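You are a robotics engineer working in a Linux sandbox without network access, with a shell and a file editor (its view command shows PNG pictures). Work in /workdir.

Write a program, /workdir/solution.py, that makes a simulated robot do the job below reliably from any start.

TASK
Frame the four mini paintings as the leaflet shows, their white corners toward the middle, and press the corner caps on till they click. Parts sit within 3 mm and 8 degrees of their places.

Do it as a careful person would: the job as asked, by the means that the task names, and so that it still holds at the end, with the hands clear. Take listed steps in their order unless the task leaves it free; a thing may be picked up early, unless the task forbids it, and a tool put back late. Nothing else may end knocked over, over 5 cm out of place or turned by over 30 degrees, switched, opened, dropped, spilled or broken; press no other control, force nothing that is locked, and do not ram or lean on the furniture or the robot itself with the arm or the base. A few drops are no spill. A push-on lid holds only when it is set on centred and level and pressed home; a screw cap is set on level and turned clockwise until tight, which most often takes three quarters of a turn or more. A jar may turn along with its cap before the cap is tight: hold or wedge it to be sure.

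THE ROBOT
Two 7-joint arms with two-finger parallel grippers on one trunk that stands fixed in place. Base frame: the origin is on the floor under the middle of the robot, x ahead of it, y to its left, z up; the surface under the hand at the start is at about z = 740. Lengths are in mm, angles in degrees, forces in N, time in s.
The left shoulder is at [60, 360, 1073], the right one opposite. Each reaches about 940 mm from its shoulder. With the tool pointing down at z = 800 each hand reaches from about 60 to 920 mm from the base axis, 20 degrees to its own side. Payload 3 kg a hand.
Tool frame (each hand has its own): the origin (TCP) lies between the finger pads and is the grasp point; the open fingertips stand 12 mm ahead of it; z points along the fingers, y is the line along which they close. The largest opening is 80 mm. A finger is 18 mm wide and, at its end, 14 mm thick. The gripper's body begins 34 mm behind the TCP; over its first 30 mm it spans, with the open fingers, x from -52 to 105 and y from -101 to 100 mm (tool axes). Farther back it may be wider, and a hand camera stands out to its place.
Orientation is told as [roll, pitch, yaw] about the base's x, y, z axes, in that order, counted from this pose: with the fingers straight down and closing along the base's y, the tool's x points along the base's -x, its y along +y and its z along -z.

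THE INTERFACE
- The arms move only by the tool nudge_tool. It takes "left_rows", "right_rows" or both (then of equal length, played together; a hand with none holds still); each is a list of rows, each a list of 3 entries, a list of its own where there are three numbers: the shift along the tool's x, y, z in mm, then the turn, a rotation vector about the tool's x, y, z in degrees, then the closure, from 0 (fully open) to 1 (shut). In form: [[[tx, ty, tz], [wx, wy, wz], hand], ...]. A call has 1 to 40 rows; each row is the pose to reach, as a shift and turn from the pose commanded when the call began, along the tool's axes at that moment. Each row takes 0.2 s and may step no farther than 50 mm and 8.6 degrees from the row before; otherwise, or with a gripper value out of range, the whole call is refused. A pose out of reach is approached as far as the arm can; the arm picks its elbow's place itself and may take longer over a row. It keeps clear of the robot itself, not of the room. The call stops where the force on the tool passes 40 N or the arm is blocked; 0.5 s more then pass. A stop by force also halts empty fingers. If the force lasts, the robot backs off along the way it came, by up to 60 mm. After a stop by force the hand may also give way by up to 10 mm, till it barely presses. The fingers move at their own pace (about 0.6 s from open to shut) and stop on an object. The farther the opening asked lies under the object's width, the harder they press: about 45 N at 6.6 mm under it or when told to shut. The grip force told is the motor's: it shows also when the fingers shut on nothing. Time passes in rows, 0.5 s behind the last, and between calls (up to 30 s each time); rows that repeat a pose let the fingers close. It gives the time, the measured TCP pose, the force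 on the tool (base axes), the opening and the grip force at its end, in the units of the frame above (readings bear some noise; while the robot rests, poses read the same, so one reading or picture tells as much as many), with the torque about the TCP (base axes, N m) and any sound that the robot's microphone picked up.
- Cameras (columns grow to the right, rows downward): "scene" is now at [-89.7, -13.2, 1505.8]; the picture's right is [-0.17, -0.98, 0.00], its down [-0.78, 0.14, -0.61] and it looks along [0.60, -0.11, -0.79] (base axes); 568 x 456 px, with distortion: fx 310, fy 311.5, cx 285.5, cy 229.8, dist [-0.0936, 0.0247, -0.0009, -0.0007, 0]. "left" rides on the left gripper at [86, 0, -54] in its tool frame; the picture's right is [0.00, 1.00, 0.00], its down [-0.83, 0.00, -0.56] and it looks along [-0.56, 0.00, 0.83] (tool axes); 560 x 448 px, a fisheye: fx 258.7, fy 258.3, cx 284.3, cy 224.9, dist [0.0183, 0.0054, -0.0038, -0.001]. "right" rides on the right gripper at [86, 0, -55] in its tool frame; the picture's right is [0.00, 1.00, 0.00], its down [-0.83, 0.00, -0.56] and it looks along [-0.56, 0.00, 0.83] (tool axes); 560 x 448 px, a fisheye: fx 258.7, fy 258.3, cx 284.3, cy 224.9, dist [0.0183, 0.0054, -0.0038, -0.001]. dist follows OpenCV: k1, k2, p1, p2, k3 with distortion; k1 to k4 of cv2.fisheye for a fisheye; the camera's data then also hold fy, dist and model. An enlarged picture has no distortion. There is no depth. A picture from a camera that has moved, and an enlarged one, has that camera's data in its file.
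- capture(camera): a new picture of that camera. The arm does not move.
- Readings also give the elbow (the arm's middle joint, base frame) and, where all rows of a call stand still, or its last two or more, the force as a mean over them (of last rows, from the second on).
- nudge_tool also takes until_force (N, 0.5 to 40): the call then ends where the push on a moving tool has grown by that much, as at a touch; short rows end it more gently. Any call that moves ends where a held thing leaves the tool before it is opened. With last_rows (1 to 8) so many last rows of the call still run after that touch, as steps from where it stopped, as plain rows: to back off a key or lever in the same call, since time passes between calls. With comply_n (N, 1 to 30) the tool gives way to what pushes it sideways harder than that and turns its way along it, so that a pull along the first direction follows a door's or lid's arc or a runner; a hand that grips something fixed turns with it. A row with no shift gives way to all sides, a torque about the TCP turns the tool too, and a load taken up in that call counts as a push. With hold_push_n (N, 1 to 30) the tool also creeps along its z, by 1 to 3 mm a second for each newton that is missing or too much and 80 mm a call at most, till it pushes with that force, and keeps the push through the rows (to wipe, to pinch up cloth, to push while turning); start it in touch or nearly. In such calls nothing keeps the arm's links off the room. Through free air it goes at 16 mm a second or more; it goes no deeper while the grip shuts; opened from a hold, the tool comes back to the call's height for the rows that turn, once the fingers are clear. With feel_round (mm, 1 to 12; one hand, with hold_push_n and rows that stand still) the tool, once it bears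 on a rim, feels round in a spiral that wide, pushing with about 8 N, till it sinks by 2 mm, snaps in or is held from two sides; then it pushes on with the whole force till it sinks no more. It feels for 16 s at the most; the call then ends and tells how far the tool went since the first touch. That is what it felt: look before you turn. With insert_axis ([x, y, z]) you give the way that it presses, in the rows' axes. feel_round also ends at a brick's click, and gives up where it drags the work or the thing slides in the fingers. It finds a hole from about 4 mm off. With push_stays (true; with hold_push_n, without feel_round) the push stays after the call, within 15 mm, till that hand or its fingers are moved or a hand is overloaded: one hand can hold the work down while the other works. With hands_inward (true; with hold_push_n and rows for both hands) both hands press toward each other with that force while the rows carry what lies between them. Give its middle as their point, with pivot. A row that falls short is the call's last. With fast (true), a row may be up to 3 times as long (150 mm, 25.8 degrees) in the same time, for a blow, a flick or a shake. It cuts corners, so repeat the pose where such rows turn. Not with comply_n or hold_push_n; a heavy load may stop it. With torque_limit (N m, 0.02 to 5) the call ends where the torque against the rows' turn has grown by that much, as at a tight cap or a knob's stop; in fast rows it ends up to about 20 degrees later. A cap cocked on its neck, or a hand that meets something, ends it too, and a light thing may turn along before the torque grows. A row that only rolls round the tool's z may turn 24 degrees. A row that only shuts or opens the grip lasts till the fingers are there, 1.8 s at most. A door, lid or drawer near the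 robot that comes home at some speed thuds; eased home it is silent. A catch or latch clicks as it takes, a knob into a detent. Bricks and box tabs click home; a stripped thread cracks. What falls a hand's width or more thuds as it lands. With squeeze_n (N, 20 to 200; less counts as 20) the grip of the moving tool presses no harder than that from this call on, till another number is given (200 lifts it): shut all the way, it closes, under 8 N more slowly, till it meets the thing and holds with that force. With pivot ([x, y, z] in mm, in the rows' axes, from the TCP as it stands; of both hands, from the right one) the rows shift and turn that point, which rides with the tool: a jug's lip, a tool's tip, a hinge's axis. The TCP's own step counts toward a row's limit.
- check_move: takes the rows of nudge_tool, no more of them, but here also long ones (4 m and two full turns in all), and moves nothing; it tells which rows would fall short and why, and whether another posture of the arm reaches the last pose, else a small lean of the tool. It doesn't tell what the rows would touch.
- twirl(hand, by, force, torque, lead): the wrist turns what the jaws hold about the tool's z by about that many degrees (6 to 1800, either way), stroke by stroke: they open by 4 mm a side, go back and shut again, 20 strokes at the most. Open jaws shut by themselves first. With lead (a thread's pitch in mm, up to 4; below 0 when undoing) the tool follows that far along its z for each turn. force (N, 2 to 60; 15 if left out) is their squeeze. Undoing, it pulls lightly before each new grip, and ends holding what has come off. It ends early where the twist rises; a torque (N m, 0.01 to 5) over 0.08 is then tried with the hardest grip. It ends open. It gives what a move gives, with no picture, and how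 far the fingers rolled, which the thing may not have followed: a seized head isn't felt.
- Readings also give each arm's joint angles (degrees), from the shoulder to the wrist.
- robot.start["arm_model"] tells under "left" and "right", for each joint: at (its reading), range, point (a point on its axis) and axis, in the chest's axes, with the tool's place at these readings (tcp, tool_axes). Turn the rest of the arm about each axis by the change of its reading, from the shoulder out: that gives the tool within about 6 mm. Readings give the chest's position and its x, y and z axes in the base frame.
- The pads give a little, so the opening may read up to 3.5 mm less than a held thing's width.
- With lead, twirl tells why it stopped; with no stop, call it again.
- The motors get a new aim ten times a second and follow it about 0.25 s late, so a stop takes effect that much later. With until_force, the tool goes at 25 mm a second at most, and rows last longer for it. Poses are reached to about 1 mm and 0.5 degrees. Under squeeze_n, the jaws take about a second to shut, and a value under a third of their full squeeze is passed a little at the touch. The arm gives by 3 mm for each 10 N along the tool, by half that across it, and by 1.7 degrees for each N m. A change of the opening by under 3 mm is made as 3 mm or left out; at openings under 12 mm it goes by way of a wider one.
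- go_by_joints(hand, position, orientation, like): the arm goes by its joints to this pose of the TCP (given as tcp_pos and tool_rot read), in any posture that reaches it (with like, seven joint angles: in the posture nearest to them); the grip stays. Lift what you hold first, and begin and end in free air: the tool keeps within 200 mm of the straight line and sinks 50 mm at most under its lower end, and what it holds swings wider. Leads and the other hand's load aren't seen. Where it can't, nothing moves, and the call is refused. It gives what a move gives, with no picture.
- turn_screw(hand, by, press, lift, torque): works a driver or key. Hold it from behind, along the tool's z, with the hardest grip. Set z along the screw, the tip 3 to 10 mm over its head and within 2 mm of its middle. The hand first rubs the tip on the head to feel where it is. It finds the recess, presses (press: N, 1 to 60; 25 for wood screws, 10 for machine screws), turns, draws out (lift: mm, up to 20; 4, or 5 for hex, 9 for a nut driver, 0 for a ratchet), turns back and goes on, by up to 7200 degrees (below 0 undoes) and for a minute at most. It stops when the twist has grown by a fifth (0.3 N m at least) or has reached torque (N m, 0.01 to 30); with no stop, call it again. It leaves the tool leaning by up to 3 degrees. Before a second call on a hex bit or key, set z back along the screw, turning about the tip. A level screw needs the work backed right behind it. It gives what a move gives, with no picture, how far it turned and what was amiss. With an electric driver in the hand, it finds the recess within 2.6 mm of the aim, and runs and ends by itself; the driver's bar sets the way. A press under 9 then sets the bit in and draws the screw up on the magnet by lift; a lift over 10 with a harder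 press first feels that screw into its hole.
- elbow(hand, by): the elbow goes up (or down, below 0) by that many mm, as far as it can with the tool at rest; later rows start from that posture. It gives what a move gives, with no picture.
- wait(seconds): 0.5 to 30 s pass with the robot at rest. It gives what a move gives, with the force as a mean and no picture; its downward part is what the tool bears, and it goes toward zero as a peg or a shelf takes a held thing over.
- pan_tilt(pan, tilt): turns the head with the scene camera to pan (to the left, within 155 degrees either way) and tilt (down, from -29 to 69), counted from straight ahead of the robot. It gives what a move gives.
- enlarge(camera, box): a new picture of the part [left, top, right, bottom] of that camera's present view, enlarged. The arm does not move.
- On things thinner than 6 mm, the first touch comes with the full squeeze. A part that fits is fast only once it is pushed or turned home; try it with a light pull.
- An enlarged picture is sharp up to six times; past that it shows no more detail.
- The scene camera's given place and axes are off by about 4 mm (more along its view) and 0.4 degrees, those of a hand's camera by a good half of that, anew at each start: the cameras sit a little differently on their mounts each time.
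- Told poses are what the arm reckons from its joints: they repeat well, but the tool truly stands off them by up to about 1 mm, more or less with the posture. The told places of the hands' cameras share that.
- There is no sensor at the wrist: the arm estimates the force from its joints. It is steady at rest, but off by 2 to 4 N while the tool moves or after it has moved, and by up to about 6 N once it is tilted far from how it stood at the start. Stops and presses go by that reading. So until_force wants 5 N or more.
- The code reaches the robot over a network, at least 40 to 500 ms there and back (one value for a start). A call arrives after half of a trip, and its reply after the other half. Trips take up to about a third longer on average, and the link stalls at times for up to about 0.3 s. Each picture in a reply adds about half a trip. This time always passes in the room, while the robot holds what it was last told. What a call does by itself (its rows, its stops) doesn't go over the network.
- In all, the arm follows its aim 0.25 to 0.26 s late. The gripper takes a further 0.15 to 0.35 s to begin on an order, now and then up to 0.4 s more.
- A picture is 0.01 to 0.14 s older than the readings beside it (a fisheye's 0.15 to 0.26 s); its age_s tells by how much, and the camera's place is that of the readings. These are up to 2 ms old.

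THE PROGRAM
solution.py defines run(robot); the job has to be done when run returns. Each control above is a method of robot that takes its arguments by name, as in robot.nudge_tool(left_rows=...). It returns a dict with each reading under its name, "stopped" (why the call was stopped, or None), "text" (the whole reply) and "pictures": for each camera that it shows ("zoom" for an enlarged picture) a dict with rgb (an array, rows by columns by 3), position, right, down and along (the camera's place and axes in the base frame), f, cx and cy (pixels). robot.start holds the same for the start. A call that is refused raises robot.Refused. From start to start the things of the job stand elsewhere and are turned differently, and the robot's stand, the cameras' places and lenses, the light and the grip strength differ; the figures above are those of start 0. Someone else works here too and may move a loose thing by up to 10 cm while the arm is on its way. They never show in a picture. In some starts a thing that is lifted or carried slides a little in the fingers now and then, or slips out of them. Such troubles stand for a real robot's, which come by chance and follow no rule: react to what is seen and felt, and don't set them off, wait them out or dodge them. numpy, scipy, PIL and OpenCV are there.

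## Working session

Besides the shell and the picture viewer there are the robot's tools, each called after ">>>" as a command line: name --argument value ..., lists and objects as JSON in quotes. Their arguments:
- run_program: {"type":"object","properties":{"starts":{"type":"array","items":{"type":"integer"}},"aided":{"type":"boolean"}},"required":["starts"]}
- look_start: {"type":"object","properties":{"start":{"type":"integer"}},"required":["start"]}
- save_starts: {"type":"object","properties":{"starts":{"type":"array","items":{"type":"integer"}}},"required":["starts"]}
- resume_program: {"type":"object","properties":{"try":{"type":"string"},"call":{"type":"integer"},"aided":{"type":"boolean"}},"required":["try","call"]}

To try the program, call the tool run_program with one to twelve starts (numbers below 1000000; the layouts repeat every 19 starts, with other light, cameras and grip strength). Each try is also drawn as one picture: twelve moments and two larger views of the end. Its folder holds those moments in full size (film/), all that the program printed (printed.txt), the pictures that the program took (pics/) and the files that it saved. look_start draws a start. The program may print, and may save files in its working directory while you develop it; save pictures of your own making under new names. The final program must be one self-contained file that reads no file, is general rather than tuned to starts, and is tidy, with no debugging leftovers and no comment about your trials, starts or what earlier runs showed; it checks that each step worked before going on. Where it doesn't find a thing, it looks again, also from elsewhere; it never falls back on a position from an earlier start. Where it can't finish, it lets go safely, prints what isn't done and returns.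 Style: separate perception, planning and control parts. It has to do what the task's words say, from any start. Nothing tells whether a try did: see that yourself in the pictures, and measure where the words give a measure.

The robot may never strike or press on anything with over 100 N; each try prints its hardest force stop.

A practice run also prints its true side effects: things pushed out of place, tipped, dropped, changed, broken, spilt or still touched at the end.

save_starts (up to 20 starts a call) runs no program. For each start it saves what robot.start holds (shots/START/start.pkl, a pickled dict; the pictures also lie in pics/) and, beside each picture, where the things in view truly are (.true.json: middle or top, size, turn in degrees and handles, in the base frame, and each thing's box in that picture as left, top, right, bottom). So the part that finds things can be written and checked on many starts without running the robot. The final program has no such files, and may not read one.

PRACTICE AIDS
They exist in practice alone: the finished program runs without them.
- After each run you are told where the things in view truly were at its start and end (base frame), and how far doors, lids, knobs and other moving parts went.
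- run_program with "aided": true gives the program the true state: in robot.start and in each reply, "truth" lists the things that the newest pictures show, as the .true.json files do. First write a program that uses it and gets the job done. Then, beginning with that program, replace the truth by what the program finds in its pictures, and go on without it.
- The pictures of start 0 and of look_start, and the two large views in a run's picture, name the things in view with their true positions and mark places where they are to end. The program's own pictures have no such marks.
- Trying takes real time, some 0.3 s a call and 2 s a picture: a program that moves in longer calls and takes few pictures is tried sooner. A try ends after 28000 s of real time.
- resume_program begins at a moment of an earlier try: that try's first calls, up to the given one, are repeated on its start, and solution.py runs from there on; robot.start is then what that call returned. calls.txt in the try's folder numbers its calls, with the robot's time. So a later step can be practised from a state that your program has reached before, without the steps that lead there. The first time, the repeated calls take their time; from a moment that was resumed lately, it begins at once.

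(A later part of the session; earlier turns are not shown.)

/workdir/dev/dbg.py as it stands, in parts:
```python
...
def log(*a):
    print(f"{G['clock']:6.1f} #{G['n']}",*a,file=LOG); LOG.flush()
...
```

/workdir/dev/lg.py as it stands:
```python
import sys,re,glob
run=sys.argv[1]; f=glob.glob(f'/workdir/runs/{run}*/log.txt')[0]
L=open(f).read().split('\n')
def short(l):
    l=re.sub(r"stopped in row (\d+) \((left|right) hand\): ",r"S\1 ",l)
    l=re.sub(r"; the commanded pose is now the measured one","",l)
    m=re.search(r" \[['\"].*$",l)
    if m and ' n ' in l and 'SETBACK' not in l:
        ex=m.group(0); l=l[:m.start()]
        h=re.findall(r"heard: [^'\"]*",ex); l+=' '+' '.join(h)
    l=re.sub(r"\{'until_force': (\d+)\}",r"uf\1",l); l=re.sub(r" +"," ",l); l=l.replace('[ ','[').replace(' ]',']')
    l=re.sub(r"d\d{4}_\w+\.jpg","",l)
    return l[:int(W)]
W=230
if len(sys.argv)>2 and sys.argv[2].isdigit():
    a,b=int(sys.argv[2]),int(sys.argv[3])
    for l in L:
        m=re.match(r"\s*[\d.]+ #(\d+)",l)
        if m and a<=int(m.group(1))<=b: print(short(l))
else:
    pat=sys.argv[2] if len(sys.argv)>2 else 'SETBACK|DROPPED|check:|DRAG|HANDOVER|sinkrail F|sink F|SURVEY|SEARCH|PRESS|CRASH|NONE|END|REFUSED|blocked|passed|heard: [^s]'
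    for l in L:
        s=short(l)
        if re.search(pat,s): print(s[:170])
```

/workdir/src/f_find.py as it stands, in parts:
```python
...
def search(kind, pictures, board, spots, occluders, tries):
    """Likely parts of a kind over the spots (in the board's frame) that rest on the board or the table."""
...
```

```bash
cd /workdir && python3 - <<'E'
import glob,re,numpy as np
n=0
for f in sorted(glob.glob('runs/01[0-6]*/log.txt')):
    L=[l for l in open(f) if re.search(r' [lr] n \d+ to',l)]
    for i,l in enumerate(L):
        m=re.search(r'err \[([^\]]*)\] ([\d.]+) F',l)
        e=np.array(m.group(1).split(),float); a=float(m.group(2))
        if (np.linalg.norm(e)>1.2 or a>1) and 'TOUCH' not in l and 'hold_push' not in l and i+1<len(L):
            n+=1
            if n%6==0 and n<200:
                print(f[5:16],re.sub(r'q \[[^\]]*\]','',l.strip())[:190]); print('            ',re.sub(r'q \[[^\]]*\]','',L[i+1].strip())[:190])
print(n)
E
grep -h -o "the commanded[^\"']*" -r runs/016_start43/calls.txt | sort | uniq -c | head
```

```text
011_start8/ 468.8 #372       r n 6 to [ 420.3 -312.5  820.8] err [-1.5  0.9 -1.1] 0.0 F [-1.9, 1.8, -0.1] gap 0.0    ['stops so far: 1, the hardest at 40 N']
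             472.6 #375       r n 15 to [ 418. -313.  830.] err [ 0.8 -0.7 -0. ] 0.2 F [-0.4, 0.1, 0.1] gap 0.0    ['stops so far: 1, the hardest at 40 N']
012_start8/ 497.6 #386       l n 5 to [464.2 176.4 809.7] err [-0.4 -1.2  0.3] 0.2 F [-0.5, -2.9, 1.0] gap 17.1  {'until_force': 6}
             500.1 #387       l n 8 to [463.8 175.2 791. ] err [0.7 0.6 3.8] 0.2 F [-0.8, -2.0, 1.4] gap 17.1  {'until_force': 8} stopped in row 8 (left hand): TOUCH ["stopped in row 8 (left hand): the f
014_start46 176.1 #126       r n 9 to [280.6 256.8 845.5] err [ 0.3  0.7 -1.1] 0.3 F [2.3, -0.2, 0.2] gap 52.4 
             178.0 #130       r n 2 to [279.8 257.  803.1] err [ 0.2 -0.2  0.3] 0.1 F [1.4, -2.3, 1.6] gap 52.4 
014_start46 593.2 #380       l n 15 to [457.6 260.3 866.4] err [ 0.9  0.  -0.8] 0.3 F [-1.7, 3.5, -2.2] gap 80.0 
             595.9 #384       l n 2 to [457.8 265.4 833. ] err [0.5 0.5 0.3] 0.3 F [-1.4, 2.8, -1.3] gap 80.0 
014_start46 802.7 #545       r n 19 to [ 418.2 -306.8  839.6] err [-1.  -0.3  0.7] 0.2 F [1.7, -0.1, 0.6] gap 0.0 
             804.5 #549       r n 2 to [ 417.4 -305.8  797.8] err [ 0.3  0.3 -0.7] 0.3 F [1.2, -0.3, 2.0] gap 0.0 
014_start46 1047.3 #709       l n 28 to [ 291.5 -208.1  841.7] err [-1.3  0.7  0.9] 0.3 F [1.1, 0.6, -0.1] gap 35.2 
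             1049.8 #713       l n 2 to [ 289.8 -207.   799. ] err [-0.2  0.1 -0.2] 0.2 F [-0.3, 0.7, -0.6] gap 35.2 
014_start51 468.3 #272       l n 6 to [635.6 136.5 848.8] err [ 2.2  0.6 -0.2] 0.1 F [-1.2, 2.3, 1.5] gap 21.3 
             475.9 #276       l n 18 to [ 533.7 -150.3  849.9] err [-1.   0.6 -0.8] 0.2 F [-0.7, 3.6, 0.8] gap 38.5 
014_start51 562.6 #321       l n 21 to [ 593.8  -28.1 1079.3] err [1.8 0.2 0.7] 0.3 F [-2.3, 1.3, 1.1] gap 42.3 
             565.3 #323       l n 4 to [ 605.9  -49.6 1053.1] err [ 0.1 -0.4  1.1] 0.2 F [-3.8, 1.0, 1.3] gap 42.3 
014_start51 867.4 #482       r n 16 to [633.  224.1 827.6] err [ 2.1 -0.2 -0.2] 0.4 F [1.5, 2.1, 0.0] gap 13.6 
             870.7 #485       r n 2 to [635.2 225.7 817.8] err [-0.8 -0.5 -0.5] 0.2 F [-0.3, 2.6, 0.2] gap 13.6 
014_start52 344.9 #211       l n 27 to [481.9  75.6 816.4] err [ 59.9 139.4  21.9] 106.8 F [-0.7, 1.7, -1.0] gap 44.9   stopped in row 11 (left hand): the held thing left the tool ['stopped in row 11 (l
             346.0 #212       l n 1 to [541.8 215.  838.3] err [ 0.  -0.1  0. ] 0.1 F [-0.5, 1.6, -1.3] gap 9.8 
014_start52 735.7 #429       r n 20 to [ 600.1 -390.4 1076. ] err [ 1.4 -0.2  0.3] 0.3 F [0.0, 1.3, 1.9] gap 35.9 
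             740.0 #431       l n 15 to [568.1 231.1 843. ] err [ 0.1 -0.2 -0.1] 0.4 F [0.8, 2.2, -2.9] gap 70.0 
014_start53 104.2 #62       r n 11 to [ 341.7 -106.4  845.1] err [-1.1  0.9  0.3] 0.1 F [-0.4, 1.0, 0.0] gap 52.4 
             106.9 #66       r n 2 to [ 341.6 -105.1  803.6] err [ 0.9 -0.4  0.3] 0.2 F [-0.4, -0.4, 1.0] gap 52.4 
014_start53 591.3 #381       r n 1 to [500.9 225.4 789. ] err [-0.2  1.7  0.5] 0.0 F [-2.2, -1.2, -0.3] gap 21.7 
             593.4 #382       r n 6 to [500.7 227.1 849.5] err [-0.7 -0.5 -0.6] 0.0 F [-1.4, 0.1, 0.7] gap 21.3 
015_start38 386.3 #295       r n 2 to [ 496.9 -462.9  790.9] err [-1.1 -0.6  0.2] 0.2 F [-0.2, 1.0, 1.0] gap 79.6 
             387.8 #297       r n 2 to [ 496.6 -463.4  787.6] err [ 0.2 -0.1  0.3] 0.3 F [0.2, -0.4, 1.8] gap 79.6 
015_start38 532.1 #397       l n 9 to [554.9 297.7 924.4] err [-1.2  0.4 -0.5] 0.2 F [1.6, 0.6, -0.1] gap 79.9 
             534.5 #400       l n 7 to [417.2 301.7 922.4] err [ 0.2 -0.7  0.1] 0.3 F [0.7, 0.4, -0.7] gap 79.9 
015_start38 736.7 #532       r n 1 to [ 501.4 -185.   789. ] err [ 0.  -1.2  0.1] 0.0 F [0.6, 0.2, 2.8] gap 21.8 
             738.5 #533       r n 6 to [ 501.4 -186.2  849.1] err [-0.1 -0.6 -0.2] 0.4 F [0.1, 0.0, -0.5] gap 21.8 
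015_start38 900.6 #662       l n 2 to [456.3 295.2 778.9] err [0.8 0.9 0.2] 0.2 F [-0.3, 1.8, 1.5] gap 35.0 
             901.6 #663       l n 2 to [456.3 295.2 778.9] err [-0.4 -0.8  0.3] 0.3 F [-1.1, 1.0, 0.3] gap 35.0 
015_start39 165.4 #106       r n 19 to [ 600.  -439.2 1076.8] err [-0.7 -0.2  1.1] 0.2 F [-0.7, 0.4, -0.8] gap 64.4 
             168.9 #108       l n 12 to [561.6 421.4 845.4] err [-1.4  0.6  0.6] 0.3 F [0.4, 1.1, -0.2] gap 72.0 
015_start39 472.1 #330       l n 5 to [588.   87.6 802.1] err [-1.7  0.1 -0.4] 0.3 F [-5.4, -0.7, 2.2] gap 17.4  {'until_force': 6}
             474.6 #331       l n 8 to [586.3  87.7 783.6] err [-0.1 -0.3  3.9] 0.3 F [-4.3, -1.1, 2.7] gap 17.4  {'until_force': 8} stopped in row 8 (left hand): TOUCH ["stopped in row 8 (left hand): th
015_start39 578.2 #405       l n 1 to [512.7 175.9 795. ] err [0.5 1.7 0. ] 0.0 F [-2.7, -2.6, 2.1] gap 21.4 
             580.1 #406       l n 6 to [513.2 177.6 855. ] err [-0.4  0.4  0.2] 0.0 F [-0.6, -2.0, 0.3] gap 21.1 
015_start40 244.7 #171       r n 10 to [317.  212.7 786.8] err [-0.4 -0.3  1.1] 0.1 F [-0.7, -0.7, 3.7] gap 51.5  {'until_force': 6}
             245.7 #172       r n 1 to [316.8 212.6 787.3] err [-0.1 -0.2 -0.6] 0.1 F [-0.1, -0.3, 0.8] gap 64.4 
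015_start40 439.9 #329       r n 18 to [ 599.9 -490.4 1076.8] err [ 0.9 -0.6 -1.3] 0.2 F [0.6, 0.0, 0.1] gap 21.3 
             443.5 #331       l n 12 to [547.9 347.3 848.9] err [-0.2  0.6 -0.5] 0.3 F [-0.1, -1.0, -0.4] gap 37.4 
015_start40 713.0 #536       l n 10 to [ 435.9 -177.6  773.1] err [ 0.  -0.2  1.3] 0.2 F [0.5, 0.3, 5.2] gap 13.9  {'until_force': 6}
             714.2 #537       l n 1 to [ 435.9 -177.8  774.4] err [ 0.2  0.1 -1. ] 0.0 F [1.0, 0.4, 1.8] gap 27.0 
015_start42 413.4 #270       l n 6 to [414.4  51.9 926.3] err [0.1 1.  1.1] 0.4 F [-1.0, -0.7, -0.2] gap 79.9 
             420.1 #273       l n 15 to [436.1  66.2 863.3] err [-0.1 -1.  -0.7] 0.2 F [-0.9, -2.1, 0.6] gap 79.9 
015_start42 683.7 #452       l n 5 to [363.2 -14.5 803.8] err [ 1.4 -0.1  0.4] 0.3 F [4.1, -1.6, 0.4] gap 17.3  {'until_force': 6}
             686.4 #453       l n 8 to [364.6 -14.6 785.4] err [-0.1  0.2  3.4] 0.2 F [1.8, -1.3, 0.0] gap 17.3  {'until_force': 8} stopped in row 8 (left hand): TOUCH ["stopped in row 8 (left hand): the
015_start42 773.8 #515       l n 10 to [ 467.  -222.4  779.3] err [ 0.6 -0.5  2.8] 0.5 F [-1.0, 0.3, 5.2] gap 17.3  {'until_force': 6}
             775.6 #516       l n 1 to [ 467.6 -222.9  782.1] err [-0.1 -0.1  0. ] 0.1 F [-0.5, -1.3, 1.0] gap 30.2 
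015_start42 974.3 #660       r n 20 to [ 600.  -544.1 1077. ] err [-4.4 -0.5 -0.7] 0.1 F [1.0, 0.8, -1.5] gap 27.0 
             975.5 #661       r n 2 to [ 600.  -544.1 1077. ] err [-0.2  0.4 -0.4] 0.1 F [0.0, 0.9, -0.8] gap 27.0 
016_start43 259.0 #147       r n 19 to [ 600.  -439.7 1076.4] err [2.2 0.4 1.3] 0.2 F [0.4, -0.5, 1.6] gap 44.2 
             263.5 #149       l n 14 to [615.6 260.3 840.7] err [-0.2  0.6 -0.9] 0.3 F [0.5, -0.3, 1.6] gap 70.4 
016_start43 484.6 #298       l n 9 to [514.8  85.9 803.1] err [ 0.5 -0.2 -1.1] 0.1 F [0.2, -1.3, 0.6] gap 17.4  {'until_force': 7}
             486.7 #299       l n 5 to [511.8  85.7 802. ] err [ 2.9 -0.   0.6] 0.2 F [1.5, 0.6, 1.7] gap 17.4  {'until_force': 6} stopped in row 5 (left hand): TOUCH ["stopped in row 5 (left hand): the 
016_start43 830.9 #499       l n 5 to [600.7 -35.8 820.9] err [-0.1 -0.8 -4.2] 0.4 F [0.1, -0.9, -1.7] gap 17.4 
             832.2 #500       l n 2 to [600.7 -35.8 820.9] err [-0.2 -0.8 -0.5] 0.1 F [-0.1, 0.2, -1.0] gap 17.4 
016_start43 961.7 #580       l n 17 to [ 642.9  116.3 1076.2] err [-0.5 -0.4 -1.2] 0.2 F [1.2, -1.5, 0.3] gap 42.4 
             964.1 #582       l n 4 to [ 627.3   96.5 1051.4] err [-0.4 -0.   0.4] 0.2 F [2.3, -1.5, -0.4] gap 42.4 
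016_start43 1069.7 #652       l n 1 to [685.2 -34.1 806. ] err [ 0.7 -0.2  1.1] 0.1 F [0.2, -0.3, 0.8] gap 26.8 
             1071.7 #653       l n 6 to [685.9 -34.3 867.1] err [-0.6  0.  -0.4] 0.1 F [0.6, -0.6, 0.4] gap 26.8 
016_start44 366.7 #228       r n 17 to [ 600.  -538.7 1077.9] err [-0.8  0.6  0.9] 0.2 F [0.5, 0.4, -0.4] gap 73.3 
             371.9 #230       l n 17 to [667.2 241.6 850.2] err [-0.7 -0.6  0.3] 0.2 F [-1.0, -1.1, 0.8] gap 37.6 
265
```

```bash
cd /workdir && grep -h "sinkrail" runs/01[4-6]*/log.txt | awk '{print $4,$5,$6,$7,$8,$9}' | tr '\n' ';' ; echo; python3 dev/lg.py 016_start43 290 345 | cut -c1-220
```

```text
True [-0.6 0.1 0.7]  ;True [ 2. -1.1 0.4] ;True [-0.2 -0.6 0.1]  ;True [0.6 2.1 0.9]  ;True [-1. -0.4 0.8]  ;True [ 1.3 -0.5 0.7] ;True [ 0.1 -0.7 -0.4] ;True [ 0.3 2.3 -0.8] ;True [-0.4 -0.5 0.6]  ;True [1.2 0.4 1.2]  ;True [-0.1 -1.8 0.3]  ;True [ 0.7 2. -0.5] ;True [-0.3 0.3 1.3]  ;True [ 1.3 0.5 -0.1] ;True [ 0.1 -2.1 -0.8] ;True [0.4 1.9 0. ] ;True [-0.8 -0.6 0.5]  ;True [ 1.7 0.1 -0.1] ;True [ 0.4 -0.7 0.8] ;True [-0.4 1.3 0.5]  ;True [-1.4 0. 0.7]  ;True [1.8 0.2 0.6]  ;True [ 1.2 -0.8 0.7] ;True [0.3 2. 0.8]  ;True [0.8 0.1 1.3]  ;True [-2.1 0.2 -0.6]  ;False [0.2 0.1 8.1]  ;False [ 0.2 -0.5 6.4] ;False [-0. -1. 5.7]  ;True [ 0.2 -0.5 0.1] ;True [0.2 1.5 1.4]  ;True [-0. -0.8 2.8]  ;False [ 2. -0.5 3.4] ;True [ 1. -0.5 2.3] ;False [ 0.3 -1.5 7.3] ;False [-0. -0.5 8.1]  ;False [-0.1 -0.4 7.6]  ;False [ 0.2 -0.4 7.3] ;False [ 0.2 -1.1 9.8] ;False [ 0.9 -0.3 3.8] ;True [ 0.6 -0.1 1.1] ;True [ 0.1 1.9 -0.3] ;True [-0.9 -0. 0.7]  ;True [ 1.6 -0.5 0. ];True [-0. -1.6 0.4]  ;True [ 0.7 1.6 -1. ];True [-1.7 -0.4 0.2]  ;True [ 0.7 -0.2 0.7] ;True [ 1. -1.7 0.4] ;True [0.3 1.1 1.6]  ;
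 474.6 #290 l n 15 to [540.8 85.8 833.7] err [0.7 -0. 0.2] 0.3 F [1.6, 0.3, 1.4] gap 17.4 q [6 25 22 126 -18 32 -48] 
 474.6 #292 grip 0.75 slid [0.4 0.1 0.7] [0.1 0.7 -0.1] | true long rail d[-0.4 -0.3 2.3] y-90.0 t2
 474.6 #293 post 0.82 [-0.9 -0. 0.] 
 474.6 #293 sight board [0.9 0.2 0.3] target [0.1 0.3 0.5] sup 0.63 
 478.1 #294 l n 3 to [514.8 85.9 834.6] err [0.8 0.1 0.3] 0.1 F [1.7, -0.4, 0.9] gap 17.4 q [6 22 23 131 -17 29 -48] 
 479.4 #295 l n 2 to [514.8 85.9 823.6] err [-0. 0.1 0.8] 0.1 F [0.5, 0.2, 1.4] gap 17.4 q [7 24 22 131 -18 28 -47] 
 480.6 #296 l n 2 to [514.8 85.9 823.6] err [0.1 0.1 0.5] 0.1 F [0.4, 0.3, 1.3] gap 17.4 q [7 24 22 131 -18 28 -47] 
 481.9 #297 l n 2 to [514.8 85.9 823.6] err [0.1 0.1 0.6] 0.1 F [0.5, 0.3, 1.3] gap 17.4 q [7 24 22 131 -18 28 -47] 
 484.6 #298 l n 9 to [514.8 85.9 803.1] err [0.5 -0.2 -1.1] 0.1 F [0.2, -1.3, 0.6] gap 17.4 q [8 27 20 130 -20 26 -46] uf7 
 484.6 #298 sink True [0.5 -0.2 -1.1]
 486.7 #299 l n 5 to [511.8 85.7 802.] err [2.9 -0. 0.6] 0.2 F [1.5, 0.6, 1.7] gap 17.4 q [8 27 20 130 -20 26 -45] uf6 S5 TOUCH 
 489.4 #300 l n 8 to [514.7 85.7 784.6] err [0.1 -0.6 6.8] 0.5 F [1.2, -0.5, 1.8] gap 17.4 q [9 29 20 130 -21 24 -45] uf8 S8 TOUCH 
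 489.4 #300 sinkrail True [-0. -0.8 2.8]
 490.9 #301 l n 1 to [514.8 85.1 791.4] err [-0.1 0.9 -0.3] 0.6 F [-0.4, 1.3, 2.2] gap 21.4 q [9 28 20 130 -21 24 -45] 
 493.0 #302 l n 6 to [514.8 85.5 851.3] err [-0.2 -0.1 -0.5] 0.4 F [0.0, -1.6, 0.2] gap 21.4 q [5 20 25 131 -15 31 -49] 
 493.0 #304 seated 0.80 [-0.2 0. 0.9] [-0. 0.1 -0.1]  | true long rail d[-0.4 -0.3 0.] y-90.0 t0
 493.0 #304 PLACED long rail [-84. 0. 21.] y-90 t0
 493.0 #304 FETCH long rail [-17.2 373.5 9.6] y20 t17
 493.0 #304 first l c2.5 p7 r16 w18/38 g[-17.1 0. 10.] fit [84. 0. 21.] y-90 t0
 499.8 #306 l n 19 to [567.8 440.2 848.] err [-1.8 0.2 1.2] 0.2 F [1.3, -1.2, 0.1] gap 38.4 q [-19 18 7 131 25 38 -12] 
 499.8 #307 anchor [-0.9 -0.2 -0.2]
 499.8 #308 examine 0.28 [-16.7 375.4 15.1] y20 t12 moved [0.5 1.8 5.5]  | true long rail d[0.3 0.6 5.9] y20.0 t17
 502.9 #309 l n 5 to [566. 440.4 849.2] err [0.1 -0.1 0.] 0.1 F [1.4, -1.3, 0.0] gap 38.4 q [-19 18 7 131 25 38 -12] 
 502.9 #309 SEARCH NEAR
 502.9 #310 anchor [-0.5 0.1 -0.3]
 502.9 #310 found long rail 0.51 [-16.2 373.7 7.9] y20 t18 | true long rail d[0.4 -1. -1.6] y20.0 t17
 507.4 #312 l n 5 to [572.2 441.6 912.] err [0.1 -0.3 0.1] 0.4 F [-0.2, 0.6, 1.4] gap 79.6 q [-11 15 3 121 -4 59 -6] 
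 507.4 #313 anchor [-0.1 0.2 0.3]
 507.4 #313 found long rail 0.44 [-16.1 373.7 7.4] y20 t17 | true long rail d[0.1 -0.8 -1.9] y20.0 t17
 515.5 #315 l n 17 to [585.9 468. 871.2] err [0.5 -0.3 -0.2] 0.2 F [1.9, 0.4, 0.6] gap 79.6 q [-26 17 14 130 -7 34 -106] 
 515.5 #316 anchor [-0.1 0.6 -0.6]
 515.5 #316 found long rail 0.48 [-16. 373. 7.8] y20 t18 | true long rail d[-0. -0.9 -2.] y20.0 t17
 523.7 #318 l n 9 to [629.9 392.1 874.2] err [-0.2 -0.5 0.1] 0.2 F [0.2, 2.0, 2.0] gap 79.6 q [-16 19 12 130 -33 23 -115] 
 523.7 #319 anchor [0.4 0.1 0.3]
 523.7 #319 found long rail 0.50 [-16.7 373.7 9.1] y20 t17 | true long rail d[-0.2 -0.1 -0.5] y20.0 t17
 523.7 #319 SETBACK the part is not where it was ['assemble', 'advance', 'fetch', 'inspect']
 531.1 #320 l n 5 to [629.8 391.9 874.2] err [-0.1 -0.2 0.1] 0.2 F [0.4, 1.9, 2.0] gap 79.6 q [-16 19 12 130 -33 23 -115] 
 531.1 #320 FETCH long rail [-16.7 373.7 9.1] y20 t17
 531.1 #320 first l c3.2 p6 r16 w18/38 g[-0. 0. 10.] fit [84. 0. 21.] y-90 t0
 537.9 #322 l n 24 to [582.8 446.9 845.] err [0.1 0.4 -0.] 0.3 F [2.6, -2.1, 0.9] gap 38.2 q [-17 20 4 128 25 38 -12] 
 537.9 #323 anchor [0.4 -0.9 0.5]
 537.9 #324 examine 0.33 [-16.6 373.7 9.8] y20 t14 moved [0.1 0.1 0.8]  | true long rail d[0.4 -0.9 0.8] y20.0 t17
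 541.1 #325 l n 5 to [582.8 447. 845.] err [0.1 0.3 -0.] 0.1 F [2.7, -2.1, 0.8] gap 38.2 q [-17 20 4 128 25 38 -12] 
 541.1 #325 SEARCH NEAR
 541.1 #326 anchor [-0.6 0. 0.]
 541.1 #326 found long rail 0.20 [1.3 379.7 7.6] y18 t17 | true long rail d[17.7 5. -1.5] y20.0 t17
 546.1 #328 l n 5 to [572.8 441.8 911.6] err [0.1 0.4 0.1] 0.2 F [0.4, -1.0, 2.2] gap 79.6 q [-8 15 0 121 -2 58 -7] 
 546.1 #329 anchor [-0.2 -0.3 -0.3]
 546.1 #329 found long rail 0.34 [-16.6 373.5 7.3] y20 t17 | true long rail d[-0.3 -1.3 -2.1] y20.0 t17
 554.1 #331 l n 17 to [586.5 468.3 870.9] err [0.2 0. 0.1] 0.2 F [0.8, -0.7, 2.2] gap 79.6 q [-23 17 11 130 -6 34 -107] 
 554.1 #332 anchor [0.2 0.6 -0.4]
 554.1 #332 found long rail 0.38 [-16.4 373.2 7.9] y20 t18 | true long rail d[-0.2 -1.1 -1.9] y20.0 t17
 562.4 #334 l n 9 to [630.5 392.3 873.9] err [0.1 -0.2 -0.7] 0.4 F [0.2, -0.5, 1.1] gap 79.6 q [-14 19 10 130 -31 23 -117] 
 562.4 #335 anchor [0.3 0.5 0.4]
 562.4 #335 found long rail 0.33 [-16.8 373.5 9.] y20 t17 | true long rail d[-0.3 -0.2 -0.3] y20.0 t17
 562.4 #335 SETBACK the part is not where it was ['assemble', 'advance', 'fetch', 'inspect']
 570.2 #336 l n 5 to [630.5 392.2 873.6] err [0.1 -0. -0.4] 0.2 F [0.2, -0.3, 1.1] gap 79.6 q [-14 19 10 130 -31 23 -117] 
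 570.2 #336 FETCH long rail [-16.8 373.5 9.] y20 t17
 570.2 #336 first l c3.7 p26 r16 w18/38 g[-14.2 0. 10.1] fit [84. 0. 21.] y-90 t0
 576.8 #338 l n 24 to [569.4 441.8 846.7] err [-0.2 -0.2 -0.2] 0.3 F [0.6, -0.9, 0.7] gap 38.2 q [-13 27 -2 115 20 65 -10] 
 576.8 #339 anchor [-0.1 -1. 0.4]
 576.8 #340 examine 0.69 [-16.3 375.2 13.6] y20 t14 moved [0.5 1.7 4.6]  | true long rail d[0.8 0.5 4.7] y20.0 t17
 576.8 #340 first l c2.5 p27 r13 w18/38 g[-14.2 0. 10.1] fit [84. -0. 21.] y-90 t0
 580.0 #342 l n 2 to [570.8 442.2 810.] err [-0.2 0.1 0.4] 0.2 F [2.1, -0.2, 0.9] gap 38.2 q [-12 32 -2 113 18 62 -8] 
 580.0 #343 examine 0.75 [-16.8 374.8 12.2] y20 t16 moved [-0.4 -0.4 -1.4]  | true long rail d[0.3 0.1 3.2] y20.0 t17
 580.0 #343 first l c2.6 p25 r15 w18/38 g[-14.2 0. 10.1] fit [84. -0. 21.] y-90 t0
 582.0 #344 l n 2 to [570. 442. 804.3] err [-0.2 0.4 0.4] 0.4 F [1.5, -1.2, 1.1] gap 38.2 q [-13 32 -2 115 20 59 -10] 
 583.3 #345 l n 2 to [570. 442. 804.3] err [0.2 -0.8 -0.8] 0.3 F [2.0, 0.7, 1.3] gap 38.2 q [-12 32 -2 114 20 60 -10] 
```

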